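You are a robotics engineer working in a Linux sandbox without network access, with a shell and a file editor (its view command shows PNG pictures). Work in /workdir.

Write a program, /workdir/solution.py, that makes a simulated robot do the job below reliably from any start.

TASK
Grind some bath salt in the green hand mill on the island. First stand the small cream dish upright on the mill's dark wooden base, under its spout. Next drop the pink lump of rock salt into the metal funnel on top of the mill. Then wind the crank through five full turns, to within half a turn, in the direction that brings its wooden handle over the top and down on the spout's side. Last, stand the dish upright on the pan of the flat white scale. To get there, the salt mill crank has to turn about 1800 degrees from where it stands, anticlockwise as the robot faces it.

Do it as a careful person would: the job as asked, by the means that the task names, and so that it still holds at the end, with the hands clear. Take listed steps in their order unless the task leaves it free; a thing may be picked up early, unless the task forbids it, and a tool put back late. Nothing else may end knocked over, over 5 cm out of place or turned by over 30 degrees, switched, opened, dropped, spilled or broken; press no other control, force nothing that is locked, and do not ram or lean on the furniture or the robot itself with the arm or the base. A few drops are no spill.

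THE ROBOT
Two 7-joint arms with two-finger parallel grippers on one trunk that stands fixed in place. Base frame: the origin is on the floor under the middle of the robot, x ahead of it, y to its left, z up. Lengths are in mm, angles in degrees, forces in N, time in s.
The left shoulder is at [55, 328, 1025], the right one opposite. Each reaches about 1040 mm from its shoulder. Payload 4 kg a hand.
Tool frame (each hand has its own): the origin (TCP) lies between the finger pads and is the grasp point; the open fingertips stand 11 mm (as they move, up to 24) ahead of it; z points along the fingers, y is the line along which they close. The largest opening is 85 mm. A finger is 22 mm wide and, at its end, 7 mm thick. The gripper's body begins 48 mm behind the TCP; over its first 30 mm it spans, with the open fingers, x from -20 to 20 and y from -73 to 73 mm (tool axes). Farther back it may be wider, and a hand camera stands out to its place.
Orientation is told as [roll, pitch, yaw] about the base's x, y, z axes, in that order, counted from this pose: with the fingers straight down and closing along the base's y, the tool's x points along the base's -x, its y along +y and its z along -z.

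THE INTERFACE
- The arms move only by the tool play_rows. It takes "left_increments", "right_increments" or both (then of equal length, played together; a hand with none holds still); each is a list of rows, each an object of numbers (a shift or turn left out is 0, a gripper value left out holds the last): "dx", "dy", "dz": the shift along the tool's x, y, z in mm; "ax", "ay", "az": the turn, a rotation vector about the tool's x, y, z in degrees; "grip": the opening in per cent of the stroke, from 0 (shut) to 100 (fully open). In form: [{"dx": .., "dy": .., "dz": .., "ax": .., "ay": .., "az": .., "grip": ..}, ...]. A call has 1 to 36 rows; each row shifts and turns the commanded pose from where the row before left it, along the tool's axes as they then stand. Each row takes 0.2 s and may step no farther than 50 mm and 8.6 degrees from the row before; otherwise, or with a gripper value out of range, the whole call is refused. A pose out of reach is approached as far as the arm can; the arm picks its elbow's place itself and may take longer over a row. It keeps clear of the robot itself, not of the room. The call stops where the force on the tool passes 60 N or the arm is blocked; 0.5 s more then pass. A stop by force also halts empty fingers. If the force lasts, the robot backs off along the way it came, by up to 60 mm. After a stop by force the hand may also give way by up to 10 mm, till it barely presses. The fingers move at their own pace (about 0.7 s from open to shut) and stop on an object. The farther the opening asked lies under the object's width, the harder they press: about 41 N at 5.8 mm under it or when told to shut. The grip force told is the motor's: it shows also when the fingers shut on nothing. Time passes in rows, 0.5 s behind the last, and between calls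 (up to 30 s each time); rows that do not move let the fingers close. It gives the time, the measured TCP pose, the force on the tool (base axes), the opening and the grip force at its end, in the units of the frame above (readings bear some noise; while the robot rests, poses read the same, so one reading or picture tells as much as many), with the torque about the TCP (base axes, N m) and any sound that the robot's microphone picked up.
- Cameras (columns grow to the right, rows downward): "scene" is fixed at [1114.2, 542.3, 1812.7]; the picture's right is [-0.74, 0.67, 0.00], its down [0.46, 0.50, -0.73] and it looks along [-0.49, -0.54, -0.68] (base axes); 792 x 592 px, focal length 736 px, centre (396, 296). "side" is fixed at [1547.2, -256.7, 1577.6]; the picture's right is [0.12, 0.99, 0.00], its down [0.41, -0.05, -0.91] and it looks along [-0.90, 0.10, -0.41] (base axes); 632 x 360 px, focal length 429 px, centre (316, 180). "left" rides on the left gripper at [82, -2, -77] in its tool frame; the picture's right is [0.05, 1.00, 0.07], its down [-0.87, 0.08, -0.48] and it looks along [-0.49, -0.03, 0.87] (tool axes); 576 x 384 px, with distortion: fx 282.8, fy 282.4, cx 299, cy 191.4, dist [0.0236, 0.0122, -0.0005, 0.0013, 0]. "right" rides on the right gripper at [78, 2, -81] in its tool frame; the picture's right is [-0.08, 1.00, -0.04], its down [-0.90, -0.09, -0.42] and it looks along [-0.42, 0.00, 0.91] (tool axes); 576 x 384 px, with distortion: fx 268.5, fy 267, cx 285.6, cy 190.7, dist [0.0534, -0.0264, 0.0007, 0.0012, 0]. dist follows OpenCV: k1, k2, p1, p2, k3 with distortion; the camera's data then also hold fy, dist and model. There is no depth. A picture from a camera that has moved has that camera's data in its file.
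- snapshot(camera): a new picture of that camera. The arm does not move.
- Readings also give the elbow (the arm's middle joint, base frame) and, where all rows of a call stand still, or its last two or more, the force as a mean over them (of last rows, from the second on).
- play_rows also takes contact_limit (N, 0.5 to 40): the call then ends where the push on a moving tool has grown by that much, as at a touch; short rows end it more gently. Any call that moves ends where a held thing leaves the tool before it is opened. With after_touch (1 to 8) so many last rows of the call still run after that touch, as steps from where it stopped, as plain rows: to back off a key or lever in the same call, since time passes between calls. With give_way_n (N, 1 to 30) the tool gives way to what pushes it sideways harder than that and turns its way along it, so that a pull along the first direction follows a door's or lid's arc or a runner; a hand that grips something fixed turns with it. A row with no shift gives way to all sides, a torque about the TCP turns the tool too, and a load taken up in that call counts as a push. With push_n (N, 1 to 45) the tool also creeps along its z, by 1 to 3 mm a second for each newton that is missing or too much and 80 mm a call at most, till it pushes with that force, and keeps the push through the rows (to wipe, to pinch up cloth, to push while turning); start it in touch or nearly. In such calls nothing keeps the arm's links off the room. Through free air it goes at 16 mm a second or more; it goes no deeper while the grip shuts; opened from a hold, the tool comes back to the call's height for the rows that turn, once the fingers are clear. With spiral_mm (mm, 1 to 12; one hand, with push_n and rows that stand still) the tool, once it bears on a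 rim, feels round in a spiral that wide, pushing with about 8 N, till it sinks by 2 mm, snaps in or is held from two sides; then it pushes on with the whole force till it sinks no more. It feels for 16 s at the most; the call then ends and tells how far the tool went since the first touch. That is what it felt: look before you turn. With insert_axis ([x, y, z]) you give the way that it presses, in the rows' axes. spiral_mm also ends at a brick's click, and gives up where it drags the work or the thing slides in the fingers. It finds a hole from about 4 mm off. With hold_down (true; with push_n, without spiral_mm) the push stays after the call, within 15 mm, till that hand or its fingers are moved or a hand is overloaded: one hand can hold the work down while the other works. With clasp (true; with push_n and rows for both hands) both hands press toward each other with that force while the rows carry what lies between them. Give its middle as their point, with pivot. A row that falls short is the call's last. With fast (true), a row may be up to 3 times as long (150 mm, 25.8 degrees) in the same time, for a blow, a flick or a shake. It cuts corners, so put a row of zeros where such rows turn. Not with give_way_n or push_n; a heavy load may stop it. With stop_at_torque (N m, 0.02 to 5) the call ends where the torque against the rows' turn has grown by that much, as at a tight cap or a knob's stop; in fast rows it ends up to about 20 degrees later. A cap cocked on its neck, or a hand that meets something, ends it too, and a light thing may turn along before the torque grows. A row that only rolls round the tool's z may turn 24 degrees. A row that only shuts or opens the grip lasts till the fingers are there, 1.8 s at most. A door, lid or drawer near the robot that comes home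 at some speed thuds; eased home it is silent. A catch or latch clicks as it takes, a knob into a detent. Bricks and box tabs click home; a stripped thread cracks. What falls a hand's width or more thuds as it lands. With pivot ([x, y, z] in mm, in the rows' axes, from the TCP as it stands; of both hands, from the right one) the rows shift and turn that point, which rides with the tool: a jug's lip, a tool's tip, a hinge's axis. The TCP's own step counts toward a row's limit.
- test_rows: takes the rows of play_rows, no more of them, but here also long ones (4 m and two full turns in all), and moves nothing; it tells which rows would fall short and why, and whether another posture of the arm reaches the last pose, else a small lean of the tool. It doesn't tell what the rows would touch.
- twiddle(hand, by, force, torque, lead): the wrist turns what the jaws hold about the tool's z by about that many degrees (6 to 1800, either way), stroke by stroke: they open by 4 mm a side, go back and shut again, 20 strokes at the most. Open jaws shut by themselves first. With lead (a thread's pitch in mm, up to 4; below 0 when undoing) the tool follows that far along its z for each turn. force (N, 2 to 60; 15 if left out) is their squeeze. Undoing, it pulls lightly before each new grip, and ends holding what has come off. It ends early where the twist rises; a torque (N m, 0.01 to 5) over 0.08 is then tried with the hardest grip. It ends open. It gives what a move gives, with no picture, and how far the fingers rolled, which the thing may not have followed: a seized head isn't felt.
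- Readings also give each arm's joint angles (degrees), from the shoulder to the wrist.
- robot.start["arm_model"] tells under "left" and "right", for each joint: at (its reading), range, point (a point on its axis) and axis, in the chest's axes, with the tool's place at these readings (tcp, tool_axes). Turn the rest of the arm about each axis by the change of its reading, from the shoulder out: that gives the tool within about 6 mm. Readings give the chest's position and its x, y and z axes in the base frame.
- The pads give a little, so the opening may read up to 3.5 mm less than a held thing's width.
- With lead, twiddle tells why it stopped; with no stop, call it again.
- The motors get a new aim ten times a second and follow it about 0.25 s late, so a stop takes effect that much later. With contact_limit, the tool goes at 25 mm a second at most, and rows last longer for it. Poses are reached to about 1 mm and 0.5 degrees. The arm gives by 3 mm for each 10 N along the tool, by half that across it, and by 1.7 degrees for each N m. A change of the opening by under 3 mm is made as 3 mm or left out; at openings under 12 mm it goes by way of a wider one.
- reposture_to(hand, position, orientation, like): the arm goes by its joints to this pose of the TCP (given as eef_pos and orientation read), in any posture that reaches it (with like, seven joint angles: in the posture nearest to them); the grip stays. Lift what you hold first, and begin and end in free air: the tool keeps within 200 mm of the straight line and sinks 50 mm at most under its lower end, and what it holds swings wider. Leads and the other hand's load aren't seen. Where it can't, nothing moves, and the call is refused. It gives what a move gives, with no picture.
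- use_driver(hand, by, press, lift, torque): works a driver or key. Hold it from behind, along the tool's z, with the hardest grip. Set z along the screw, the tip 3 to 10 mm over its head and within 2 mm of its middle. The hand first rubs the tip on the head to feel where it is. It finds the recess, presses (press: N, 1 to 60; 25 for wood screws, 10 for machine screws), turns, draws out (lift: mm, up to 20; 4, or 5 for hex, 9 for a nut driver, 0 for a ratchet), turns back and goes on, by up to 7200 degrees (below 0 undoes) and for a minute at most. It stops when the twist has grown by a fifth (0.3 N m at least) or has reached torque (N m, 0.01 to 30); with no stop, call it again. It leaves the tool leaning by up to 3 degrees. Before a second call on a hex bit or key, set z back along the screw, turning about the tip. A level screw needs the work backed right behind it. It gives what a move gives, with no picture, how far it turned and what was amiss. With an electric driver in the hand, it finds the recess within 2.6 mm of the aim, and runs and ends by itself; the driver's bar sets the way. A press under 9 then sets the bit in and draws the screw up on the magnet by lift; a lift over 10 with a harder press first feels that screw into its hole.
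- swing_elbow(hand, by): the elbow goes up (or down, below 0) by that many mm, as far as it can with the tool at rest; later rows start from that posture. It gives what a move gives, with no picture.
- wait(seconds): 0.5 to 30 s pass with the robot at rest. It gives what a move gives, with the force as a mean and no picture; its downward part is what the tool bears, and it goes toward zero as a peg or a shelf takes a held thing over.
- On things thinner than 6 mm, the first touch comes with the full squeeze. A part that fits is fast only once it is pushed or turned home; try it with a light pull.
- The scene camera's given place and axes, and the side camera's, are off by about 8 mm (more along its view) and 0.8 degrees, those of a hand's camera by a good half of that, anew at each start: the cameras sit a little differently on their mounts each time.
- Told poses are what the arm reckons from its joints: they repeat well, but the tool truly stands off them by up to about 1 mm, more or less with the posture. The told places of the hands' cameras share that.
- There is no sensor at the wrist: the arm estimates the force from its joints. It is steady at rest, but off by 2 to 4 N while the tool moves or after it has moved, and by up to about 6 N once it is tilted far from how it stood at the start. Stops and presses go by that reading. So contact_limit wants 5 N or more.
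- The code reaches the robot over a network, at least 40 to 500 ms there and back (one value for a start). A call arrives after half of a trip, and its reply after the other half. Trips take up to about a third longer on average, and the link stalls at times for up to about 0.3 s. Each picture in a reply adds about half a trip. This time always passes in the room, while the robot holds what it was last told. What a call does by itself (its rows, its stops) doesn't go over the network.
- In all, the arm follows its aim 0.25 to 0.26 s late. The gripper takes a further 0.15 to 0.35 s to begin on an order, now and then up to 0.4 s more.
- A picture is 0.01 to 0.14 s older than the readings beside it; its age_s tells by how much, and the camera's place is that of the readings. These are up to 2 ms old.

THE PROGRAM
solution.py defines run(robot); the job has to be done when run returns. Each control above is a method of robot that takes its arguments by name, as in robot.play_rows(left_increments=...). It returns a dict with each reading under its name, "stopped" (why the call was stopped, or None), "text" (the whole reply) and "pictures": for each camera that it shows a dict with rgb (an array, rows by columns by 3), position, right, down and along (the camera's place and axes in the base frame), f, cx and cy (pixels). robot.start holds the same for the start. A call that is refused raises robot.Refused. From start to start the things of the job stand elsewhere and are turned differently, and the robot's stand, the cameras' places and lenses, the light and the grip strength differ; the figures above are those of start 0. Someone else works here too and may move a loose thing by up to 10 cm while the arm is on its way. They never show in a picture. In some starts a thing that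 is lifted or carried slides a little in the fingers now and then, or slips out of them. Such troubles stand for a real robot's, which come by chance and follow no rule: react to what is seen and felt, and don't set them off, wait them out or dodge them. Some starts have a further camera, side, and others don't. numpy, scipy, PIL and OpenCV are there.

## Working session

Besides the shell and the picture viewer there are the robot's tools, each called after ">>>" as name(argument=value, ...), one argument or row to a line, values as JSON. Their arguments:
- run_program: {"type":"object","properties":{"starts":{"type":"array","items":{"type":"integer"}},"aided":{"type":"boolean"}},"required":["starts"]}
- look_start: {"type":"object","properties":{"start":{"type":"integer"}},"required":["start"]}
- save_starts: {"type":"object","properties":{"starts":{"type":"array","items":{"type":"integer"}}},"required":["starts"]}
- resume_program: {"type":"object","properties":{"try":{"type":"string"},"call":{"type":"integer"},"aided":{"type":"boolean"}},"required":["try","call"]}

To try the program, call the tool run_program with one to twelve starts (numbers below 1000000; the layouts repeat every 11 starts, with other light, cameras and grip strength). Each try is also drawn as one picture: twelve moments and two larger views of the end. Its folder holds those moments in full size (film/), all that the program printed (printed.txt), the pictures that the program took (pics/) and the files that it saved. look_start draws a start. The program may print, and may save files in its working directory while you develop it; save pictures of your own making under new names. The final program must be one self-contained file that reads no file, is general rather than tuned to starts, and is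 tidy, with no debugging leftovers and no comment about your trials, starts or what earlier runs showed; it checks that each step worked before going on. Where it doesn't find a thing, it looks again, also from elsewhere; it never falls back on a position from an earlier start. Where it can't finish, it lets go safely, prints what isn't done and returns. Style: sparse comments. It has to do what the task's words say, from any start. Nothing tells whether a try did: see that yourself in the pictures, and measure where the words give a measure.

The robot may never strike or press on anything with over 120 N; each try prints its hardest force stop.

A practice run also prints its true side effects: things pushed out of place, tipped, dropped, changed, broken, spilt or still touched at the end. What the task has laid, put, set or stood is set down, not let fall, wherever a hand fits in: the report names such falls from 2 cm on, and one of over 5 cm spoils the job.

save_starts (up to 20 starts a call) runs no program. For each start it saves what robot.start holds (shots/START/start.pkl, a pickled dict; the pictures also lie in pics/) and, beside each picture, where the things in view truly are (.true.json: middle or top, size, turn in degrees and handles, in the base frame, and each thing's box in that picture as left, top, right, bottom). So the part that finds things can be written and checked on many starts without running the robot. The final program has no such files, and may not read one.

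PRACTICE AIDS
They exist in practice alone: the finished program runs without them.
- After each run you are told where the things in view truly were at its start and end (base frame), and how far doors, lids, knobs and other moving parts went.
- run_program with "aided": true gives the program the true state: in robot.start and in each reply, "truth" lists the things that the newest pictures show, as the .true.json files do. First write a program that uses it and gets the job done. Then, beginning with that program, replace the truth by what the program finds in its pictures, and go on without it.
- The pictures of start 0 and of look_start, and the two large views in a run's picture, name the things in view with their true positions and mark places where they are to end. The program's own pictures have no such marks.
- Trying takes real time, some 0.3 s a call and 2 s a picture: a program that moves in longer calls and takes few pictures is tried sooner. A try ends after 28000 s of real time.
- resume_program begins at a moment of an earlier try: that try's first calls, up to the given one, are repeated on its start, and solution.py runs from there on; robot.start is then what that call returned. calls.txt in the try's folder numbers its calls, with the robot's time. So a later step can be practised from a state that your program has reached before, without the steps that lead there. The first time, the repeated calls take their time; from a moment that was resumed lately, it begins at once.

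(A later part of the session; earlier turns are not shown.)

```bash
cd /workdir && cat > tr.py <<'E'
import json,glob,numpy as np
def truth(s):
    D={}
    for f in sorted(glob.glob(f'/workdir/shots/{s}/pics/*.true.json')):
        for t in json.load(open(f))['things']: D[t['name']]=t
    return D
def alltruth(l):
    D={}
    for d in glob.glob('/workdir/shots/*'):
        s=int(d.split('/')[-1])
        if s%11==l%11: D.update(truth(s))
    return D
E
python3 -c "
from tr import *
import pickle
for s in range(11):
    D=alltruth(s)
    c=D['salt mill crank']
    print(s,'dish',D['salt dish']['centre'],'lump',D['rock salt lump']['centre'][:2],'mill',D['salt mill']['centre'][:2],D['salt mill']['yaw'],'piv',c['pivot'],'now',c['now'],'pan',D['herb scale pan']['top'],D['herb scale pan']['yaw'], 'mortar',D.get('granite mortar',{}).get('centre'),'tray',D.get('lump tray',{}).get('centre'))
names=set()
for s in range(11): names|=set(alltruth(s))
print(names)
print([ (s,len(pickle.load(open(f'shots/{s}/start.pkl','rb'))['pictures'])) for s in range(20)])
"; python3 -c "
from PIL import Image
W=Image.new('RGB',(632*3,360*4))
for i in range(12):
    W.paste(Image.open(f'/workdir/shots/{i}/pics/000_side.png'),(632*(i%3),360*(i//3)))
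W.save(f'/workdir/v/s.png')
"
```

```text
0 dish [604.0, -116.0, 917.0] lump [744.0, -172.0] mill [648.0, 216.0] -167.0 piv [598.0, 163.0, 1048.0] now 0.0 pan [814.0, -489.0, 914.0] -85.0 mortar None tray None
1 dish [522.0, 144.0, 923.0] lump [528.0, 238.0] mill [739.0, 519.0] -101.0 piv [767.0, 452.0, 1054.0] now 0.0 pan [737.0, -226.0, 920.0] -84.0 mortar None tray None
2 dish [543.0, -305.0, 912.0] lump [463.0, -487.0] mill [711.0, -128.0] -145.0 piv [685.0, -195.0, 1043.0] now 0.0 pan [231.0, -739.0, 909.0] -139.0 mortar [404.0, -618.0, 927.0] tray [572.0, -503.0, 900.0]
3 dish [542.0, -506.0, 911.0] lump [452.0, -553.0] mill [699.0, -356.0] 148.0 piv [627.0, -357.0, 1043.0] now 0.0 pan [316.0, -969.0, 909.0] -129.0 mortar None tray None
4 dish [565.0, 166.0, 920.0] lump [593.0, 57.0] mill [671.0, 401.0] -66.0 piv [732.0, 362.0, 1052.0] now 0.0 pan [724.0, -311.0, 918.0] -92.0 mortar None tray None
5 dish [541.0, -201.0, 921.0] lump [627.0, -333.0] mill [755.0, -155.0] -113.0 piv [768.0, -226.0, 1052.0] now 0.0 pan [258.0, -710.0, 918.0] -135.0 mortar [424.0, -578.0, 936.0] tray [601.0, -458.0, 909.0]
6 dish [824.0, -6.0, 914.0] lump [765.0, -174.0] mill [756.0, 229.0] -167.0 piv [707.0, 176.0, 1045.0] now 0.0 pan [907.0, -514.0, 911.0] -89.0 mortar None tray None
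7 dish [542.0, -51.0, 912.0] lump [672.0, 134.0] mill [602.0, 325.0] -74.0 piv [657.0, 278.0, 1044.0] now -0.0 pan [653.0, -410.0, 910.0] -97.0 mortar [700.0, -204.0, 928.0] tray None
8 dish [523.0, -93.0, 917.0] lump [508.0, 42.0] mill [612.0, 208.0] -133.0 piv [599.0, 137.0, 1048.0] now 0.0 pan [990.0, -316.0, 914.0] -45.0 mortar None tray None
9 dish [561.0, -20.0, 928.0] lump [555.0, -315.0] mill [848.0, -37.0] -173.0 piv [792.0, -84.0, 1060.0] now 0.0 pan [732.0, -698.0, 926.0] -91.0 mortar [758.0, -488.0, 943.0] tray [803.0, -288.0, 917.0]
10 dish [646.0, 292.0, 925.0] lump [641.0, 197.0] mill [608.0, 460.0] -87.0 piv [651.0, 402.0, 1056.0] now 0.0 pan [726.0, -262.0, 922.0] -85.0 mortar None tray None
{"stand under the mill's chute", 'herb scale pan', 'granite mortar', 'salt dish', 'herb scale', 'lump tray', 'rock salt lump', 'salt mill crank', 'herb scale tare button', 'open foot soak sachet', 'open bath salt sachet', 'shea butter block', 'granite pestle', 'open tea sachet', 'resin tear', 'salt mill'}
[(0, 4), (1, 4), (2, 4), (3, 4), (4, 4), (5, 4), (6, 4), (7, 4), (8, 4), (9, 4), (10, 4), (11, 4), (12, 4), (13, 4), (14, 4), (15, 4), (16, 4), (17, 4), (18, 4), (19, 4)]
```

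View /workdir/v/s.png

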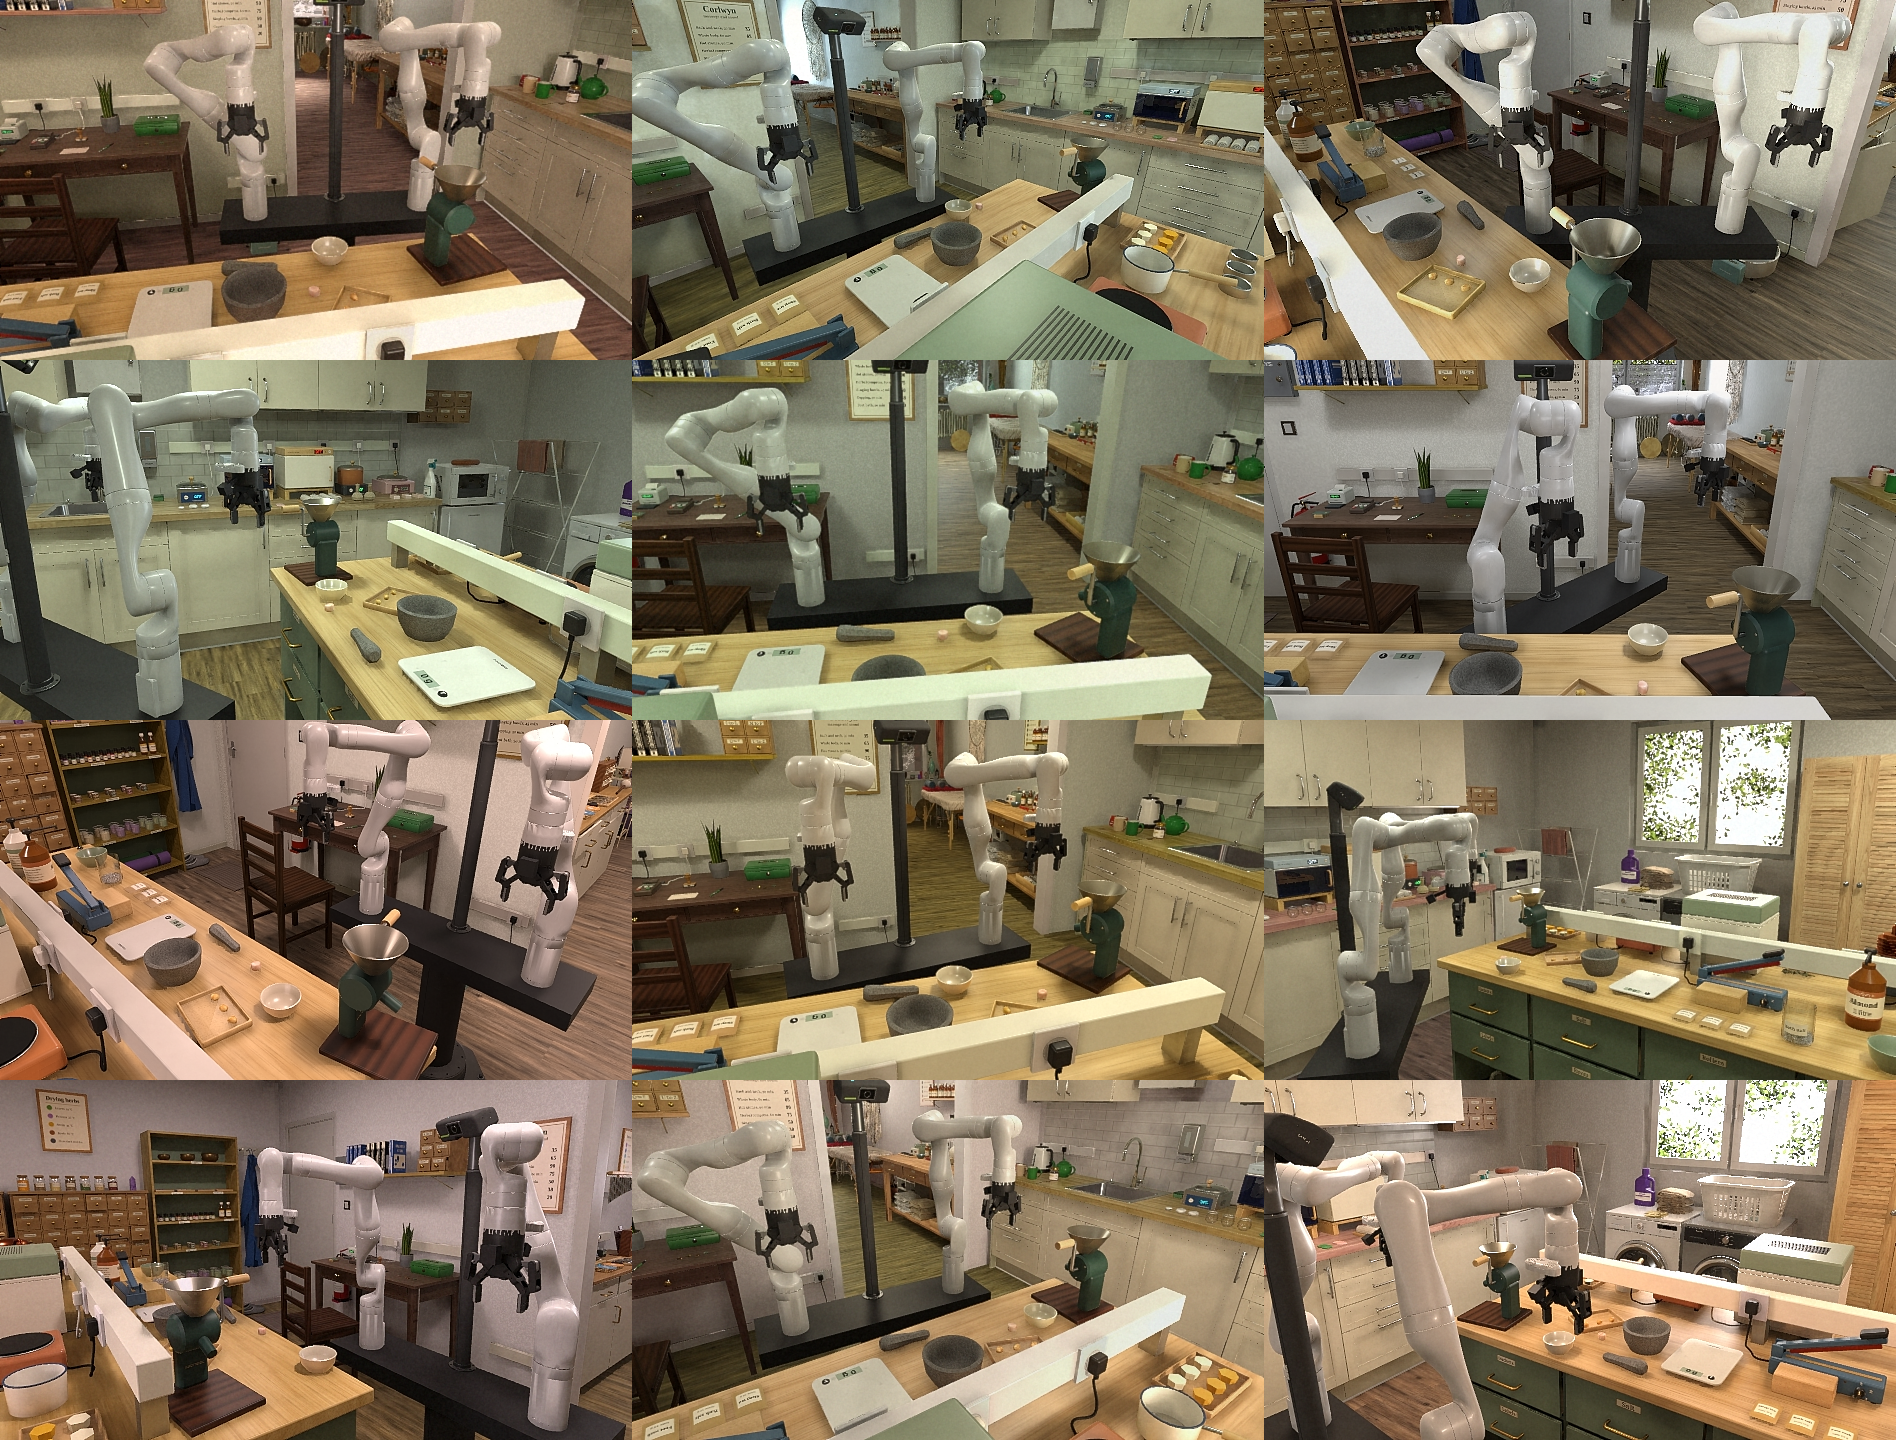

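```bash
cd /workdir && python3 -c "
from PIL import Image
W=Image.new('RGB',(1600,900))
def c(s,cam,box,pos,k):
    im=Image.open(f'shots/{s}/pics/000_{cam}.png').crop(box); W.paste(im.resize((int(im.width*k),int(im.height*k)),Image.LANCZOS),pos)
c(5,'scene',(450,100,600,370),(0,0),3.3)
c(5,'scene',(150,270,330,520),(500,0),3.5)
c(6,'scene',(210,310,390,540),(1130,0),2.6)
c(3,'side',(260,115,380,245),(1130,600),2.3)
W.save('v/a.png')
"; python3 -c "
import pickle,numpy as np
for s in range(0,20):
    d=pickle.load(open(f'/workdir/shots/{s}/start.pkl','rb'))
    o=[]
    for h in ('left','right'):
        p=d['pictures'][h]; R=np.array(d['arm_model'][h]['tool_axes'])
        o+=[np.round(R@(p['position']-d[h+'_eef_pos'])),np.round(R@p['along'],2),p['f'],p['rgb'].shape[:2]]
    print(s,*o, np.round(d['left_joint angles'])[:3])
"
```

```text
0 [ 81.  -2. -77.] [-0.49 -0.03  0.87] 282.8 (384, 576) [ 78.   1. -82.] [-0.42 -0.    0.91] 268.5 (384, 576) [-110.  -22.  -76.]
1 [ 76.   3. -79.] [-0.49  0.04  0.87] 233.5 (384, 576) [ 76.  -5. -80.] [-0.4  -0.02  0.91] 265.4 (384, 576) [-109.  -20.  -78.]
2 [ 84.  -4. -79.] [-0.39  0.05  0.92] 223.2 (384, 576) [ 82.  -5. -76.] [-0.37 -0.    0.93] 248.1 (384, 576) [-109.  -20.  -78.]
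3 [ 77.   5. -83.] [-0.48 -0.04  0.88] 242.9 (384, 576) [ 78.   1. -79.] [-0.4   0.05  0.91] 237.1 (384, 576) [-109.  -21.  -77.]
4 [ 84.   4. -82.] [-0.48  0.02  0.88] 245.6 (384, 576) [ 76.   4. -78.] [-0.37  0.03  0.93] 238.4 (384, 576) [-107.  -15.  -83.]
5 [ 75.   5. -78.] [-0.44  0.05  0.9 ] 290.1 (384, 576) [ 81.   4. -80.] [-0.48 -0.06  0.88] 271.4 (384, 576) [-106.  -14.  -84.]
6 [ 80.   6. -83.] [-0.46  0.03  0.89] 245.8 (384, 576) [ 81.  -4. -78.] [-0.46 -0.06  0.89] 230.7 (384, 576) [-107.  -16.  -82.]
7 [ 83.  -3. -81.] [-0.45  0.01  0.89] 269.6 (384, 576) [ 80.  -5. -84.] [-0.42 -0.06  0.9 ] 292.3 (384, 576) [-110.  -22.  -77.]
8 [ 76.   2. -82.] [-0.48  0.03  0.88] 279.9 (384, 576) [ 78.  -6. -82.] [-0.46 -0.01  0.89] 258.8 (384, 576) [-108.  -18.  -80.]
9 [ 84.  -5. -80.] [-0.42  0.03  0.91] 256.9 (384, 576) [ 85.  -6. -81.] [-0.47 -0.02  0.88] 279.1 (384, 576) [-109.  -21.  -77.]
10 [ 83.  -2. -77.] [-0.41  0.01  0.91] 270.0 (384, 576) [ 82.  -5. -83.] [-0.42  0.    0.91] 226.0 (384, 576) [-107.  -15.  -83.]
11 [ 83.   0. -79.] [-0.44 -0.01  0.9 ] 242.5 (384, 576) [ 82.  -1. -80.] [-0.37  0.    0.93] 289.9 (384, 576) [-107.  -16.  -82.]
12 [ 78.  -5. -78.] [-0.43  0.03  0.9 ] 228.9 (384, 576) [ 81.  -4. -78.] [-0.45 -0.03  0.89] 259.2 (384, 576) [-109.  -21.  -77.]
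13 [ 77.  -2. -81.] [-0.45  0.    0.89] 279.6 (384, 576) [ 82.  -1. -80.] [-0.39 -0.06  0.92] 278.1 (384, 576) [-109.  -20.  -78.]
14 [ 81.  -3. -78.] [-0.45  0.01  0.89] 222.8 (384, 576) [ 84.   2. -79.] [-0.44  0.03  0.9 ] 273.5 (384, 576) [ -68.   30. -106.]
15 [ 83.   6. -77.] [-0.38  0.04  0.92] 262.8 (384, 576) [ 84.   1. -84.] [-0.35 -0.03  0.94] 294.5 (384, 576) [-109.  -21.  -77.]
16 [ 84.  -2. -83.] [-0.39 -0.01  0.92] 272.3 (384, 576) [ 84.   2. -79.] [-0.36  0.06  0.93] 223.5 (384, 576) [-106.  -14.  -84.]
17 [ 81.   0. -81.] [-0.5  -0.07  0.87] 264.2 (384, 576) [ 83.  -0. -80.] [-0.37 -0.    0.93] 283.6 (384, 576) [-107.  -16.  -82.]
18 [ 78.  -6. -81.] [-0.46 -0.01  0.89] 284.9 (384, 576) [ 76.  -0. -79.] [-0.48  0.04  0.88] 302.0 (384, 576) [-107.  -15.  -83.]
19 [ 79.  -1. -81.] [-0.4  -0.01  0.92] 239.6 (384, 576) [ 78.   1. -81.] [-0.49  0.01  0.87] 252.1 (384, 576) [-107.  -16.  -82.]
```

View /workdir/v/a.png

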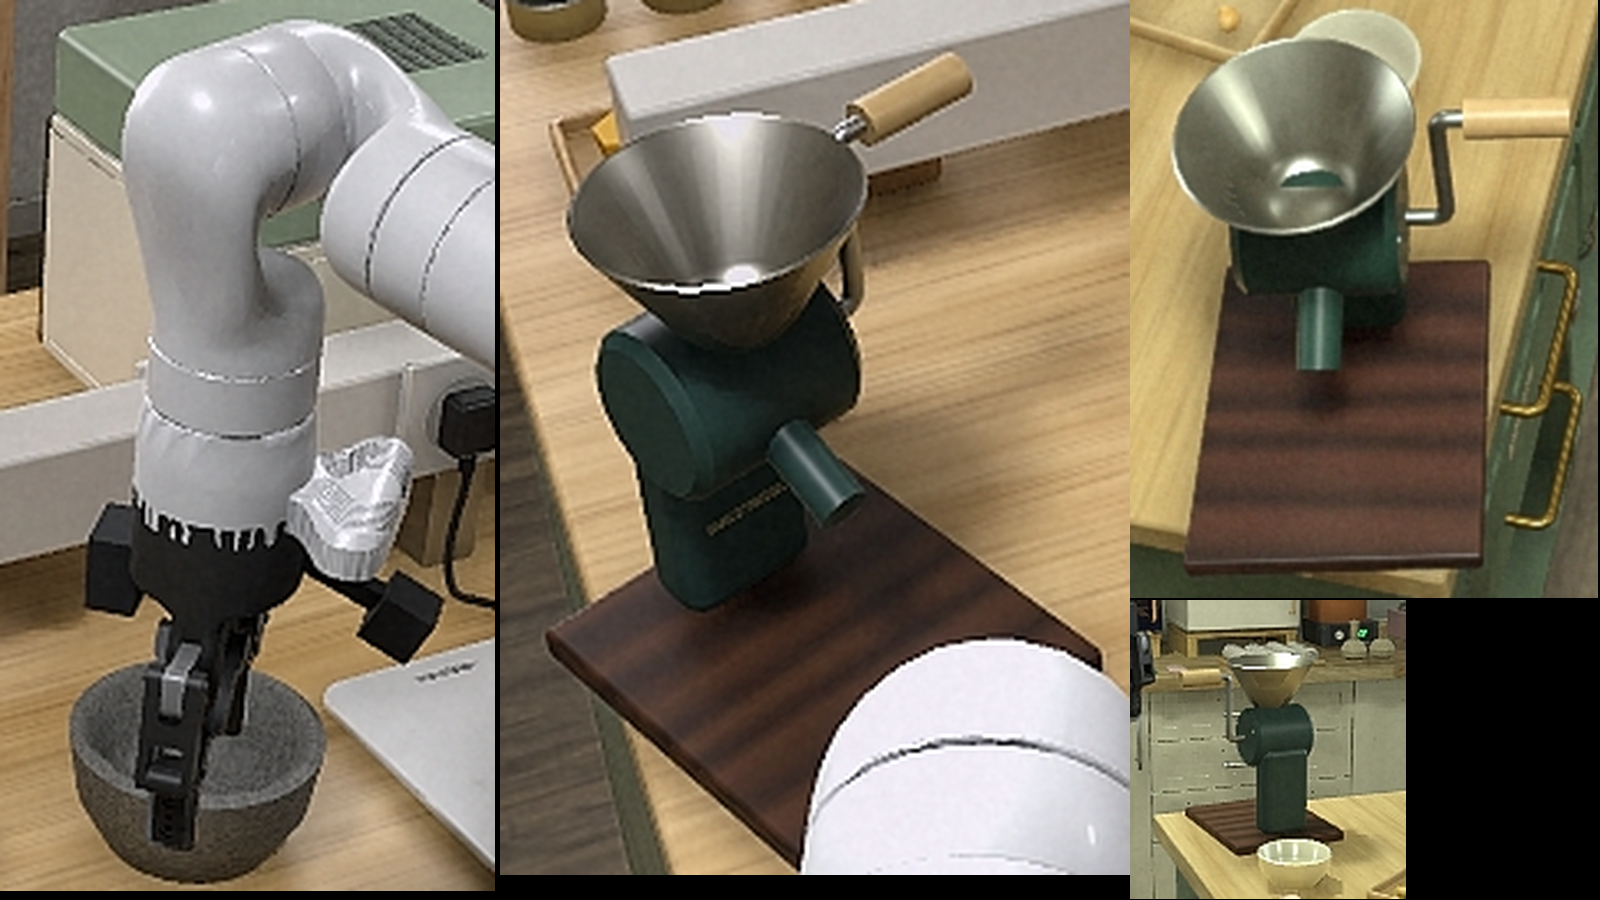

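```bash
mkdir -p /workdir/src && cd /workdir && cat > src/base0.py <<'E'
import math, time
import cv2
import numpy as np
from scipy.spatial.transform import Rotation as Rot

DOWN = np.diag([-1.0, 1.0, -1.0])
UP = np.array([0.0, 0.0, 1.0])
def unit(v):
    v=np.asarray(v,float); return v/np.linalg.norm(v)
def turn(axis,deg): return Rot.from_rotvec(unit(axis)*math.radians(deg)).as_matrix()
def heading(d): return np.array([math.cos(math.radians(d)),math.sin(math.radians(d)),0.0])
def frame(z,x):
    z=unit(z); x=unit(x-z*(x@z)); return np.column_stack([x,np.cross(z,x),z])
class Bot:
    def __init__(s,robot):
        s.r=robot; s.last=robot.start
    def pose(s,h):
        return np.array(s.last[h+'_eef_pos'],float), Rot.from_euler('xyz',s.last[h+'_orientation'],degrees=True).as_matrix()@DOWN
    def rows(s,h,path,step=40,ang=7.5,grip=None):
        p,R=s.pose(h); out=[]
        for P,Q in path:
            P=np.asarray(P,float)
            rv=Rot.from_matrix(R.T@Q).as_rotvec(degrees=True)
            n=max(1,math.ceil(np.linalg.norm(P-p)/step),math.ceil(np.linalg.norm(rv)/ang))
            for i in range(n):
                d=(R@Rot.from_rotvec(rv*i/n,degrees=True).as_matrix()).T@(P-p)/n
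                row=dict(zip(('dx','dy','dz','ax','ay','az'),map(float,[*d,*(rv/n)])))
                if grip is not None: row['grip']=grip
                out.append(row)
            p,R=P,Q
        return out
    def go(s,h,path,step=40,ang=7.5,grip=None,**kw):
        rows=s.rows(h,path,step,ang,grip)
        for i in range(0,len(rows),36):
            s.last=s.r.play_rows(**{h+'_increments':rows[i:i+36]},**kw)
            s.show(h)
            if s.last['stopped']: return False
        print('   err',np.round(s.pose(h)[0]-path[-1][0],1))
        return True
    def grip(s,h,g):
        s.last=s.r.play_rows(**{h+'_increments':[{'grip':g},{},{}]}); s.show(h)
    def show(s,h):
        L=s.last
        print(L['t'],h,L[h+'_eef_pos'],L[h+'_orientation'],'F',L[h+'_wrist_force'],'T',L[h+'_ft_torque'],'w',L[h+'_grip_width'],L[h+'_gripper_force'],'q',L[h+'_joint angles'],L['stopped'],list(L.get('pictures',{})))
E
cat > src/e1.py <<'E'
def run(robot):
    b=Bot(robot)
    T={t['name']:t for t in robot.start['truth']} if isinstance(robot.start['truth'],list) else None
    print(type(robot.start['truth']), [a for a in dir(robot) if not a.startswith('_')])
    for h,sg in (('left',1),('right',-1)):
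        b.go(h,[([400,335*sg,1300],DOWN),([560,280*sg,1350],turn([0,1,0],-10)@DOWN)])
        print(b.last['text']); print(list(b.last))
        r=robot.snapshot(camera=h); print(list(r), r['text'])
    r=robot.test_rows(right_increments=[{'dx':-300},{'dx':-300}]); print(r)
    mill=T['salt mill']; c=np.array(mill['centre']); X=heading(mill['yaw']); Y=np.cross(UP,X)
    # close views
    h='left'
    b.go(h,[(c+[0,0,230]-Y*60,turn([0,1,0],15)@DOWN)]); robot.snapshot(camera=h)
    R=frame(Y*math.cos(.5)-UP*math.sin(.5),X)
    b.go(h,[(c+[0,0,200]-Y*200,R),(c+[0,0,60]-Y*170,R)]); robot.snapshot(camera=h)
    R=frame(Y,X)
    b.go(h,[(c+[0,0,0]-Y*190,R)]); robot.snapshot(camera=h)
    h='right'
    d=np.array(T['salt dish']['centre']); l=np.array(T['rock salt lump']['centre']); s=np.array(T['herb scale pan']['top'])
    b.go(h,[(s+[-80,0,170],DOWN)]); robot.snapshot(camera=h)
    b.go(h,[(l+[-30,0,150],DOWN),(l+[-30,0,60],DOWN)]); robot.snapshot(camera=h)
    b.go(h,[(d+[0,0,90],DOWN)]); robot.snapshot(camera=h)
    b.go(h,[(d+[-120,0,90],turn([0,1,0],-45)@DOWN),(d+[-120,0,20],turn([0,1,0],-45)@DOWN)]); robot.snapshot(camera=h)
    R=frame(-X*math.cos(.6)-UP*math.sin(.6),-UP)
    b.go(h,[(d+[-120,0,150],turn([0,1,0],-45)@DOWN),(c+X*260+Y*10+[0,0,60],R)]); robot.snapshot(camera=h)
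E
cat src/base0.py src/e1.py > solution.py
```

```text
(no output)
```

>>> run_program(
  starts=[0],
  aided=true,
)

```text
start 0: the program ran to its end; ended at 22 s after 21 calls; force stops 0; side effects: none; picture: runs/002_start0/film.png
truly, at the start (base frame, mm): salt dish middle [604.0, -116.0, 917.0], turned 88.0 degrees; stand under the mill's chute top [638.0, 258.0, 912.0], turned -167.0 degrees; rock salt lump middle [744.0, -172.0, 906.0], turned 101.0 degrees; salt mill middle [648.0, 216.0, 1024.0], turned -167.0 degrees; salt mill crank middle [560.0, 155.0, 1123.0], turned to 0.0 degrees (shut 0.0, open 360.0); herb scale pan top [814.0, -489.0, 914.0], turned -85.0 degrees; granite pestle middle [640.0, -327.0, 914.0], turned 93.0 degrees
truly, at the end (base frame, mm): salt dish middle [604.0, -116.0, 917.0], turned 88.0 degrees; stand under the mill's chute top [638.0, 258.0, 912.0], turned -167.0 degrees; rock salt lump middle [744.0, -172.0, 906.0], turned 101.0 degrees; salt mill middle [648.0, 216.0, 1024.0], turned -167.0 degrees; salt mill crank middle [560.0, 155.0, 1123.0], turned to 0.0 degrees (shut 0.0, open 360.0); herb scale pan top [814.0, -489.0, 914.0], turned -85.0 degrees; resin tear middle [776.0, -85.0, 909.0], turned -177.0 degrees; granite pestle middle [640.0, -327.0, 914.0], turned 93.0 degrees; resin tear middle [819.0, -105.0, 909.0], turned 178.0 degrees; lump tray middle [830.0, -84.0, 905.0], turned -27.0 degrees; sachets drawer middle [694.0, 88.0, 735.0], slid to 0.0 (shut 0.0, open 274.0)
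truly, parts that move: salt mill crank turns from 0 (shut) to 360 (open) degrees: 0 at the start, 0 to 0 on the way, 0 at the end; herb scale tare button slides from 0 (shut) to 2 (open) mm: -0 at the start, -0 to -0 on the way, -0 at the end; salt drawer slides from 0 (shut) to 274 (open) mm: 0 at the start, 0 to 0 on the way, 0 at the end; sachets drawer slides from 0 (shut) to 274 (open) mm: 0 at the start, 0 to 0 on the way, 0 at the end
, 917.0], 'size': [96.0, 91.0, 41.0], 'yaw': 88.0, 'tilt': 0, 'foot_top_z': [896.0, 937.0]}, {'name': "stand under the mill's chute", 'top': [638.0, 258.0, 912.0], 'size': [80.0, 80.0], 'yaw': -167.0}, {'name': 'rock salt lump', 'centre': [744.0, -172.0, 906.0], 'size': [27.0, 23.0, 20.0], 'yaw': 101.0, 'tilt': 0, 'foot_top_z': [896.0, 916.0]}, {'name': 'salt mill', 'centre': [648.0, 216.0, 1024.0], 'size': [170.0, 200.0, 257.0], 'yaw': -167.0, 'tilt': 0, 'foot_top_z': [896.0, 1153.0]}, {'name': 'salt mill crank', 'centre': [560.0, 155.0, 1123.0], 'handles': [[545.0, 151.0, 1138.0]], 'moves': 'turns', 'axis': [-0.98, -0.22, 0.0], 'pivot': [598.0, 163.0, 1048.0], 'now': 0.0, 'shut_open': [0.0, 360.0]}, {'name': 'herb scale pan', 'top': [814.0, -489.0, 914.0], 'size': [146.0, 140.0], 'yaw': -85.0}, {'name': 'granite pestle', 'centre': [640.0, -327.0, 914.0], 'size': [141.0, 42.0, 42.0], 'yaw': 93.0, 'tilt': 67, 'foot_top_z': [884.0, 944.0]}], 'pictures': {}}
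7.9 left [418.1, 329.1, 1267.4] [0.3, 1.0, 0.1] F [-1.5, 1.2, -0.8] T [0.01, -0.22, 0.1] w 85.2 0.1 q [-175.0, -11.5, -167.5, 52.3, -2.3, 117.5, -173.9] None []
   err [-216.4   54.6   13.4]
8.9 left [448.6, 342.7, 1257.1] [-10.1, -0.4, 1.8] F [-0.6, 1.2, -1.0] T [-0.23, -0.01, 0.21] w 85.2 0.1 q [-176.5, -15.5, -152.3, 50.9, -18.9, 117.4, -166.7] None []
   err [-161.2  -38.9  173.1]
10.4 left [489.6, 356.7, 1193.1] [-31.6, -2.4, 5.3] F [-0.3, 1.1, -0.5] T [-0.11, 0.05, 0.02] w 85.2 0.1 q [-175.2, -25.4, -122.6, 64.6, -49.9, 117.4, -148.2] None []
   err [-115.7  -44.4  169.1]
12.8 right [620.3, -436.5, 1147.7] [0.0, -0.1, -0.1] F [1.8, 1.3, 0.8] T [-0.24, 0.26, 0.04] w 85.2 0.2 q [152.9, -49.1, 106.7, 28.6, 55.1, 118.0, 175.7] None []
   err [-113.7   52.5   63.7]
15.1 right [682.6, -256.2, 1085.1] [0.2, -0.3, -0.1] F [2.8, -0.1, -0.1] T [-0.18, 0.19, -0.03] w 85.2 0.0 q [175.8, -58.9, 97.2, 19.6, 72.0, 116.4, 162.2] None []
   err [-31.4 -84.2 119.1]
16.8 right [604.1, -116.6, 1005.7] [0.0, -0.4, -0.2] F [1.1, 0.0, -1.1] T [-0.08, 0.13, 0.09] w 85.2 0.1 q [173.0, -60.8, 92.0, 57.7, 64.2, 103.4, 126.5] None []
   err [ 0.1 -0.6 -1.3]
19.2 right [483.7, -115.9, 938.7] [-0.3, -44.7, 0.5] F [0.6, -0.5, -0.6] T [0.37, 0.04, 0.26] w 85.2 0.0 q [170.2, -43.7, 99.9, 131.6, 99.9, 76.1, 54.6] None []
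   err [-0.3  0.1  1.7]
21.6 right [453.4, -23.9, 1074.6] [0.9, -48.9, 3.8] F [0.9, -0.6, -1.2] T [0.31, 0.11, 0.18] w 85.2 0.1 q [176.0, -25.0, 96.6, 114.8, 80.3, 71.1, 72.0] None []
   err [  56.5 -171.7   -9.4]
```

```bash
cd /workdir && ls runs runs/002_start0 runs/002_start0/pics; cut -c1-600 runs/002_start0/printed.txt | head -60; cat runs/002_start0/calls.txt | cut -c1-200 | head -8
```

```text
runs:
002_start0

runs/002_start0:
calls.txt
film
film.png
pics
printed.txt
solution.py

runs/002_start0/pics:
000_left.json
000_left.png
000_right.json
000_right.png
000_scene.json
000_scene.png
000_side.json
000_side.png
002_left.json
002_left.png
005_right.json
005_right.png
008_left.json
008_left.png
010_left.json
010_left.png
012_left.json
012_left.png
015_right.json
015_right.png
017_right.json
017_right.png
019_right.json
019_right.png
022_right.json
022_right.png
024_right.json
024_right.png
<class 'list'> ['Refused', 'start']
2.7 left [395.0, 335.2, 1270.3] [0.1, 0.1, 0.1] F [-0.1, 0.6, -2.1] T [-0.12, -0.04, 0.03] w 85.2 0.0 q [-145.3, -11.5, -124.4, 55.6, -10.5, 117.5, -164.6] None []
   err [-165.    55.2  -79.7]
t: 2.7
left_eef_pos: [395.0, 335.2, 1270.3]
left_orientation: [0.1, 0.1, 0.1]
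left_wrist_force: [-0.1, 0.6, -2.1]
left_ft_torque: [-0.12, -0.04, 0.03]
left_grip_width: 85.2
left_gripper_force: 0.0
left_joint angles: [-145.3, -11.5, -124.4, 55.6, -10.5, 117.5, -164.6]
left_elbow: [124.1, 267.0, 1436.0]
left hand out of reach, approached as far as the arm can: row 5 (row 5: joint 6 at its end (1 is at the shoulder); short by 30.0 mm and 0.0 degrees)
right_eef_pos: [373.7, -335.4, 1129.1]
right_orientation: [0.0, 0.0, 0.0]
right_wrist_force: [0.4, -0.1, 0.1]
right_ft_torque: [0.08, 0.0, -0.04]
right_grip_width: 85.2
right_gripper_force: 0.0
right_joint angles: [115.0, -40.0, 61.6, 92.8, 36.0, 105.5, 130.8]
right_elbow: [181.1, -567.2, 1351.1]
left joints allow a turn about the tool's z of: [340.0, -10.0]
chest position: [-0.1, 0.1, 1024.8]
chest axes: [[1.0, 0.0, 0.0], [0.0, 1.0, 0.0], [0.0, 0.0, 1.0]]
['stopped', 'text', 't', 'left_eef_pos', 'left_orientation', 'left_wrist_force', 'left_ft_torque', 'left_grip_width', 'left_gripper_force', 'left_joint angles', 'left_elbow', 'left hand out of reach, approached as far as the arm can', 'right_eef_pos', 'right_orientation', 'right_wrist_force', 'right_ft_torque', 'right_grip_width', 'right_gripper_force', 'right_joint angles', 'right_elbow', "left joints allow a turn about the tool's z of", 'chest position', 'chest axes', 'truth', 'pictures']
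['stopped', 'text', 'taken', 'truth', 'pictures'] taken
6.0 right [396.4, -335.0, 1278.8] [-0.1, -0.5, -0.1] F [1.6, 1.0, -2.3] T [-0.17, 0.12, -0.16] w 85.2 0.1 q [135.9, -9.6, 126.7, 56.0, 8.8, 117.4, 175.2] None []
   err [-163.6  -55.   -71.2]
t: 6.0
left_eef_pos: [395.2, 335.1, 1270.2]
left_orientation: [0.1, 0.1, 0.1]
left_wrist_force: [-0.1, 0.7, -1.3]
left_ft_torque: [-0.05, 0.07, 0.06]
left_grip_width: 85.2
left_gripper_force: 0.1
left_joint angles: [-145.4, -11.6, -124.4, 55.5, -10.6, 117.6, -164.6]
left_elbow: [125.0, 266.1, 1435.8]
right_eef_pos: [396.4, -335.0, 1278.8]
right_orientation: [-0.1, -0.5, -0.1]
right_wrist_force: [1.6, 1.0, -2.3]
right_ft_torque: [-0.17, 0.12, -0.16]
right_grip_width: 85.2
right_gripper_force: 0.1
right_joint angles: [135.9, -9.6, 126.7, 56.0, 8.8, 117.4, 175.2]
right_elbow: [118.0, -364.0, 1440.2]
right hand out of reach, approached as far as the arm can: row 5 (row 5: joint 6, 7 at its end (1 is at the shoulder); short by 22.0 mm and 0.0 degrees)
right joints allow a turn about the tool's z of: [360.0, 0.0]
chest position: [-0.1, 0.1, 1024.8]
chest axes: [[1.0, 0.0, 0.0], [0.0, 1.0, 0.0], [0.0, 0.0, 1.0]]
['stopped', 'text', 't', 'left_eef_pos', 'left_orientation', 'left_wrist_force', 'left_ft_torque', 'left_grip_width', 'left_gripper_force', 'left_joint angles', 'left_elbow', 'right_eef_pos', 'right_orientation', 'right_wrist_force', 'right_ft_torque', 'right_grip_width', 'right_gripper_force', 'right_joint angles', 'right_elbow', 'right hand out of reach, approached as far as the arm can', "right joints allow a turn about the tool's z of", 'chest position', 'chest axes', 'truth', 'pictures']
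['stopped', 'text', 'taken', 'truth', 'pictures'] taken
{'stopped': None, 'text': 'right hand would fall short: row 1, 2 (row 1: joint 6, 7 at its end (1 is at the shoulder); short by 282.0 mm and 1.0 degrees; no clear posture reaches the last pose from here)', 'right hand would fall short': 'row 1, 2 (row 1: joint 6, 7 at its end (1 is at the shoulder); short by 282.0 mm and 1.0 degrees; no clear posture reaches the last pose from here)', 'truth': [{'name': 'salt dish', 'centre': [604.0, -116.0, 917.0], 'size': [96.0, 91.0, 41.0], 'yaw': 88.0, 'tilt': 0, 'foot_top_z': [896.0, 937.0]}, {'name': "stand under the mill's chute", 'top': [638.0, 258.0, 
7.9 left [418.1, 329.1, 1267.4] [0.3, 1.0, 0.1] F [-1.5, 1.2, -0.8] T [0.01, -0.22, 0.1] w 85.2 0.1 q [-175.0, -11.5, -167.5, 52.3, -2.3, 117.5, -173.9] None []
   err [-216.4   54.6   13.4]
8.9 left [448.6, 342.7, 1257.1] [-10.1, -0.4, 1.8] F [-0.6, 1.2, -1.0] T [-0.23, -0.01, 0.21] w 85.2 0.1 q [-176.5, -15.5, -152.3, 50.9, -18.9, 117.4, -166.7] None []
   err [-161.2  -38.9  173.1]
10.4 left [489.6, 356.7, 1193.1] [-31.6, -2.4, 5.3] F [-0.3, 1.1, -0.5] T [-0.11, 0.05, 0.02] w 85.2 0.1 q [-175.2, -25.4, -122.6, 64.6, -49.9, 117.4, -148.2] None []
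   err [-115.7  -44.4  169.1]
12.8 right [620.3, -436.5, 1147.7] [0.0, -0.1, -0.1] F [1.8, 1.3, 0.8] T [-0.24, 0.26, 0.04] w 85.2 0.2 q [152.9, -49.1, 106.7, 28.6, 55.1, 118.0, 175.7] None []
   err [-113.7   52.5   63.7]
1 2.7 s play_rows
2 2.7 s snapshot
3 6.0 s play_rows
4 6.1 s snapshot
5 6.2 s test_rows
6 7.9 s play_rows
7 8.0 s snapshot
8 8.9 s play_rows
```

```bash
cd /workdir && cat > mont.py <<'E'
import sys
from PIL import Image
def mont(files,out,cols=2,k=1.0):
    ims=[Image.open(f).convert('RGB') if isinstance(f,str) else Image.fromarray(f) for f in files]
    ims=[i.resize((int(i.width*k),int(i.height*k)),Image.LANCZOS) for i in ims]
    w=max(i.width for i in ims);h=max(i.height for i in ims)
    W=Image.new('RGB',(w*min(cols,len(ims)),h*((len(ims)+cols-1)//cols)))
    for n,i in enumerate(ims): W.paste(i,(w*(n%cols),h*(n//cols)))
    W.save(out)
if __name__=='__main__': mont(sys.argv[3:],'/workdir/v/a.png',int(sys.argv[1]),float(sys.argv[2]))
E
python3 mont.py 2 1.2 runs/002_start0/pics/{017_right,019_right,022_right,024_right}.png
```

```text
(no output)
```

View /workdir/v/a.png

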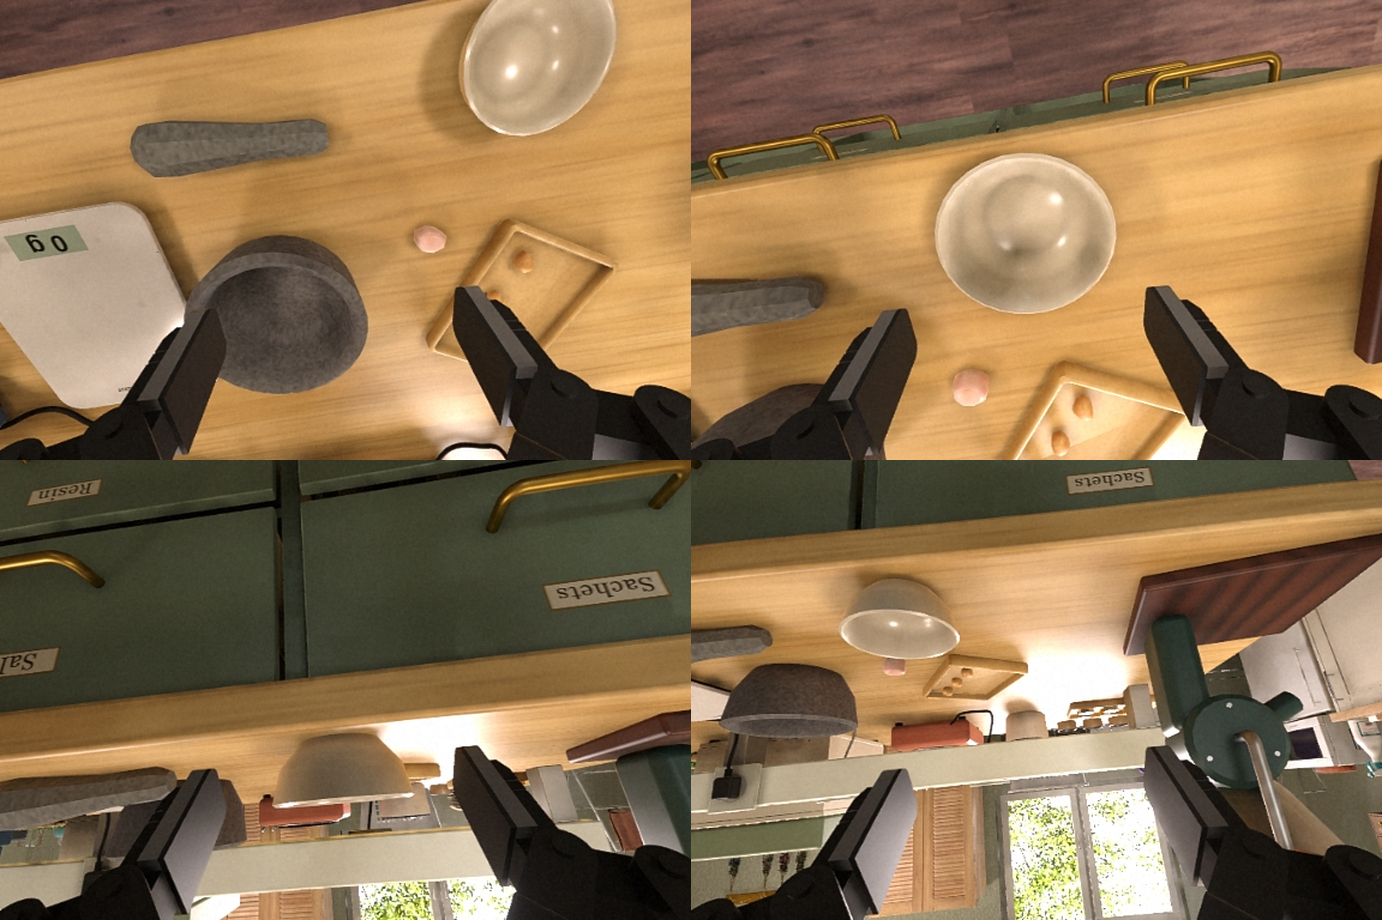

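```bash
cd /workdir && cat > src/kin0.py <<'E'
class Kin:
    def __init__(s,start,h):
        m=start['arm_model'][h]; c=np.array(start['chest position'],float)
        s.at=np.array(m['at']); s.pt=np.array(m['point'])+c; s.ax=np.array([unit(a) for a in m['axis']])
        s.tcp=np.array(m['tcp'])+c; s.R=np.array(m['tool_axes']).T; s.rng=np.array(m['range'])
    def fk(s,q):
        R=np.eye(3); t=np.zeros(3); P=[];A=[]
        for i in range(7):
            P.append(R@s.pt[i]+t); A.append(R@s.ax[i])
            Q=turn(s.ax[i],q[i]-s.at[i]); t=t+R@(s.pt[i]-Q@s.pt[i]); R=R@Q
        return R@s.tcp+t,R@s.R,np.array(P),np.array(A)
def rpy(R): return [float(a) for a in Rot.from_matrix(R@DOWN).as_euler('xyz',degrees=True)]
E
cat > src/e2.py <<'E'
import pickle
def run(robot):
    b=Bot(robot)
    T={t['name']:t for t in robot.start['truth']}
    K={h:Kin(robot.start,h) for h in ('left','right')}
    def rep(h,q):
        p,R,_,_=K[h].fk(q)
        try:
            b.last=robot.reposture_to(hand=h,position=p.tolist(),orientation=rpy(R),like=list(map(float,q))); print('REP',q,np.round(p)); b.show(h)
            print([k for k in b.last if k not in robot.start])
        except robot.Refused as e: print('refused',e)
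    log=[]
    for h,sg in (('left',1),('right',-1)):
        b.go(h,[([330,335*sg,1250],DOWN)])
        rep(h,[0,0,0,65,0,95,0])
        robot.snapshot(camera=h)
        rep(h,[0,15,0,35,0,100,0])
        robot.snapshot(camera=h)
    robot.snapshot(camera='scene')
    rng=np.random.default_rng(0)
    h='right'
    for k in range(25):
        p=np.array([rng.uniform(450,700),rng.uniform(-700,-100),rng.uniform(1100,1250)])
        z=unit([rng.uniform(0.3,1.2),rng.uniform(-.7,.7),-1])
        R=frame(z,heading(rng.uniform(-60,60)))
        q0=b.last[h+'_joint angles']; p0,R0=b.pose(h)
        b.go(h,[(p,R)])
        log.append((q0,p0,R0,p,R,b.last[h+'_joint angles']))
        if k%6==5: b.last=robot.play_rows(right_increments=[{}]*10); print('still'); b.show(h)
    pickle.dump(log,open('log.pkl','wb'))
E
cat src/base0.py src/kin0.py src/e2.py > solution.py; python3 -c "
import pickle
from solution import *
d=pickle.load(open('shots/0/start.pkl','rb'))
np.set_printoptions(suppress=True,precision=2)
for h in ('left','right'):
    k=Kin(d,h)
    for x in k.fk([0]*7): print(x)
    print(k.fk([0,0,0,65,0,95,0])[:2],k.fk([0,15,0,35,0,100,0])[0])
"
```

```text
[  59.7   328.64 2069.42]
[[-1.  0. -0.]
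 [-0. -1. -0.]
 [-0. -0.  1.]]
[[  59.9   330.1   896.4 ]
 [  59.91  335.51 1024.8 ]
 [  59.86  341.83 1235.23]
 [  59.8   335.49 1445.51]
 [  59.74  329.04 1653.98]
 [  59.72  328.85 1759.92]
 [  59.74  328.68 1927.32]]
[[ 0.  0. -1.]
 [ 0.  1.  0.]
 [-0. -0.  1.]
 [-0.  1.  0.]
 [-0. -0.  1.]
 [-0.  1.  0.]
 [-0. -0.  1.]]
(array([ 450.59,  328.71, 1287.63]), array([[ 0.94, -0.  ,  0.34],
       [-0.  , -1.  ,  0.  ],
       [ 0.34, -0.  , -0.94]])) [ 564.25  328.69 1365.34]
[  59.62 -328.37 2069.43]
[[-1. -0. -0.]
 [ 0. -1.  0.]
 [-0.  0.  1.]]
[[  59.9  -329.9   896.4 ]
 [  59.91 -335.31 1024.8 ]
 [  59.89 -341.67 1235.25]
 [  59.83 -335.27 1445.56]
 [  59.79 -328.91 1654.01]
 [  59.79 -328.65 1759.93]
 [  59.71 -328.47 1927.33]]
[[ 0.  0.  1.]
 [-0.  1.  0.]
 [ 0.  0. -1.]
 [ 0.  1. -0.]
 [ 0. -0. -1.]
 [ 0.  1. -0.]
 [ 0. -0. -1.]]
(array([ 450.75, -328.55, 1287.68]), array([[ 0.94, -0.  ,  0.34],
       [ 0.  , -1.  , -0.  ],
       [ 0.34,  0.  , -0.94]])) [ 564.43 -328.53 1365.4 ]
```

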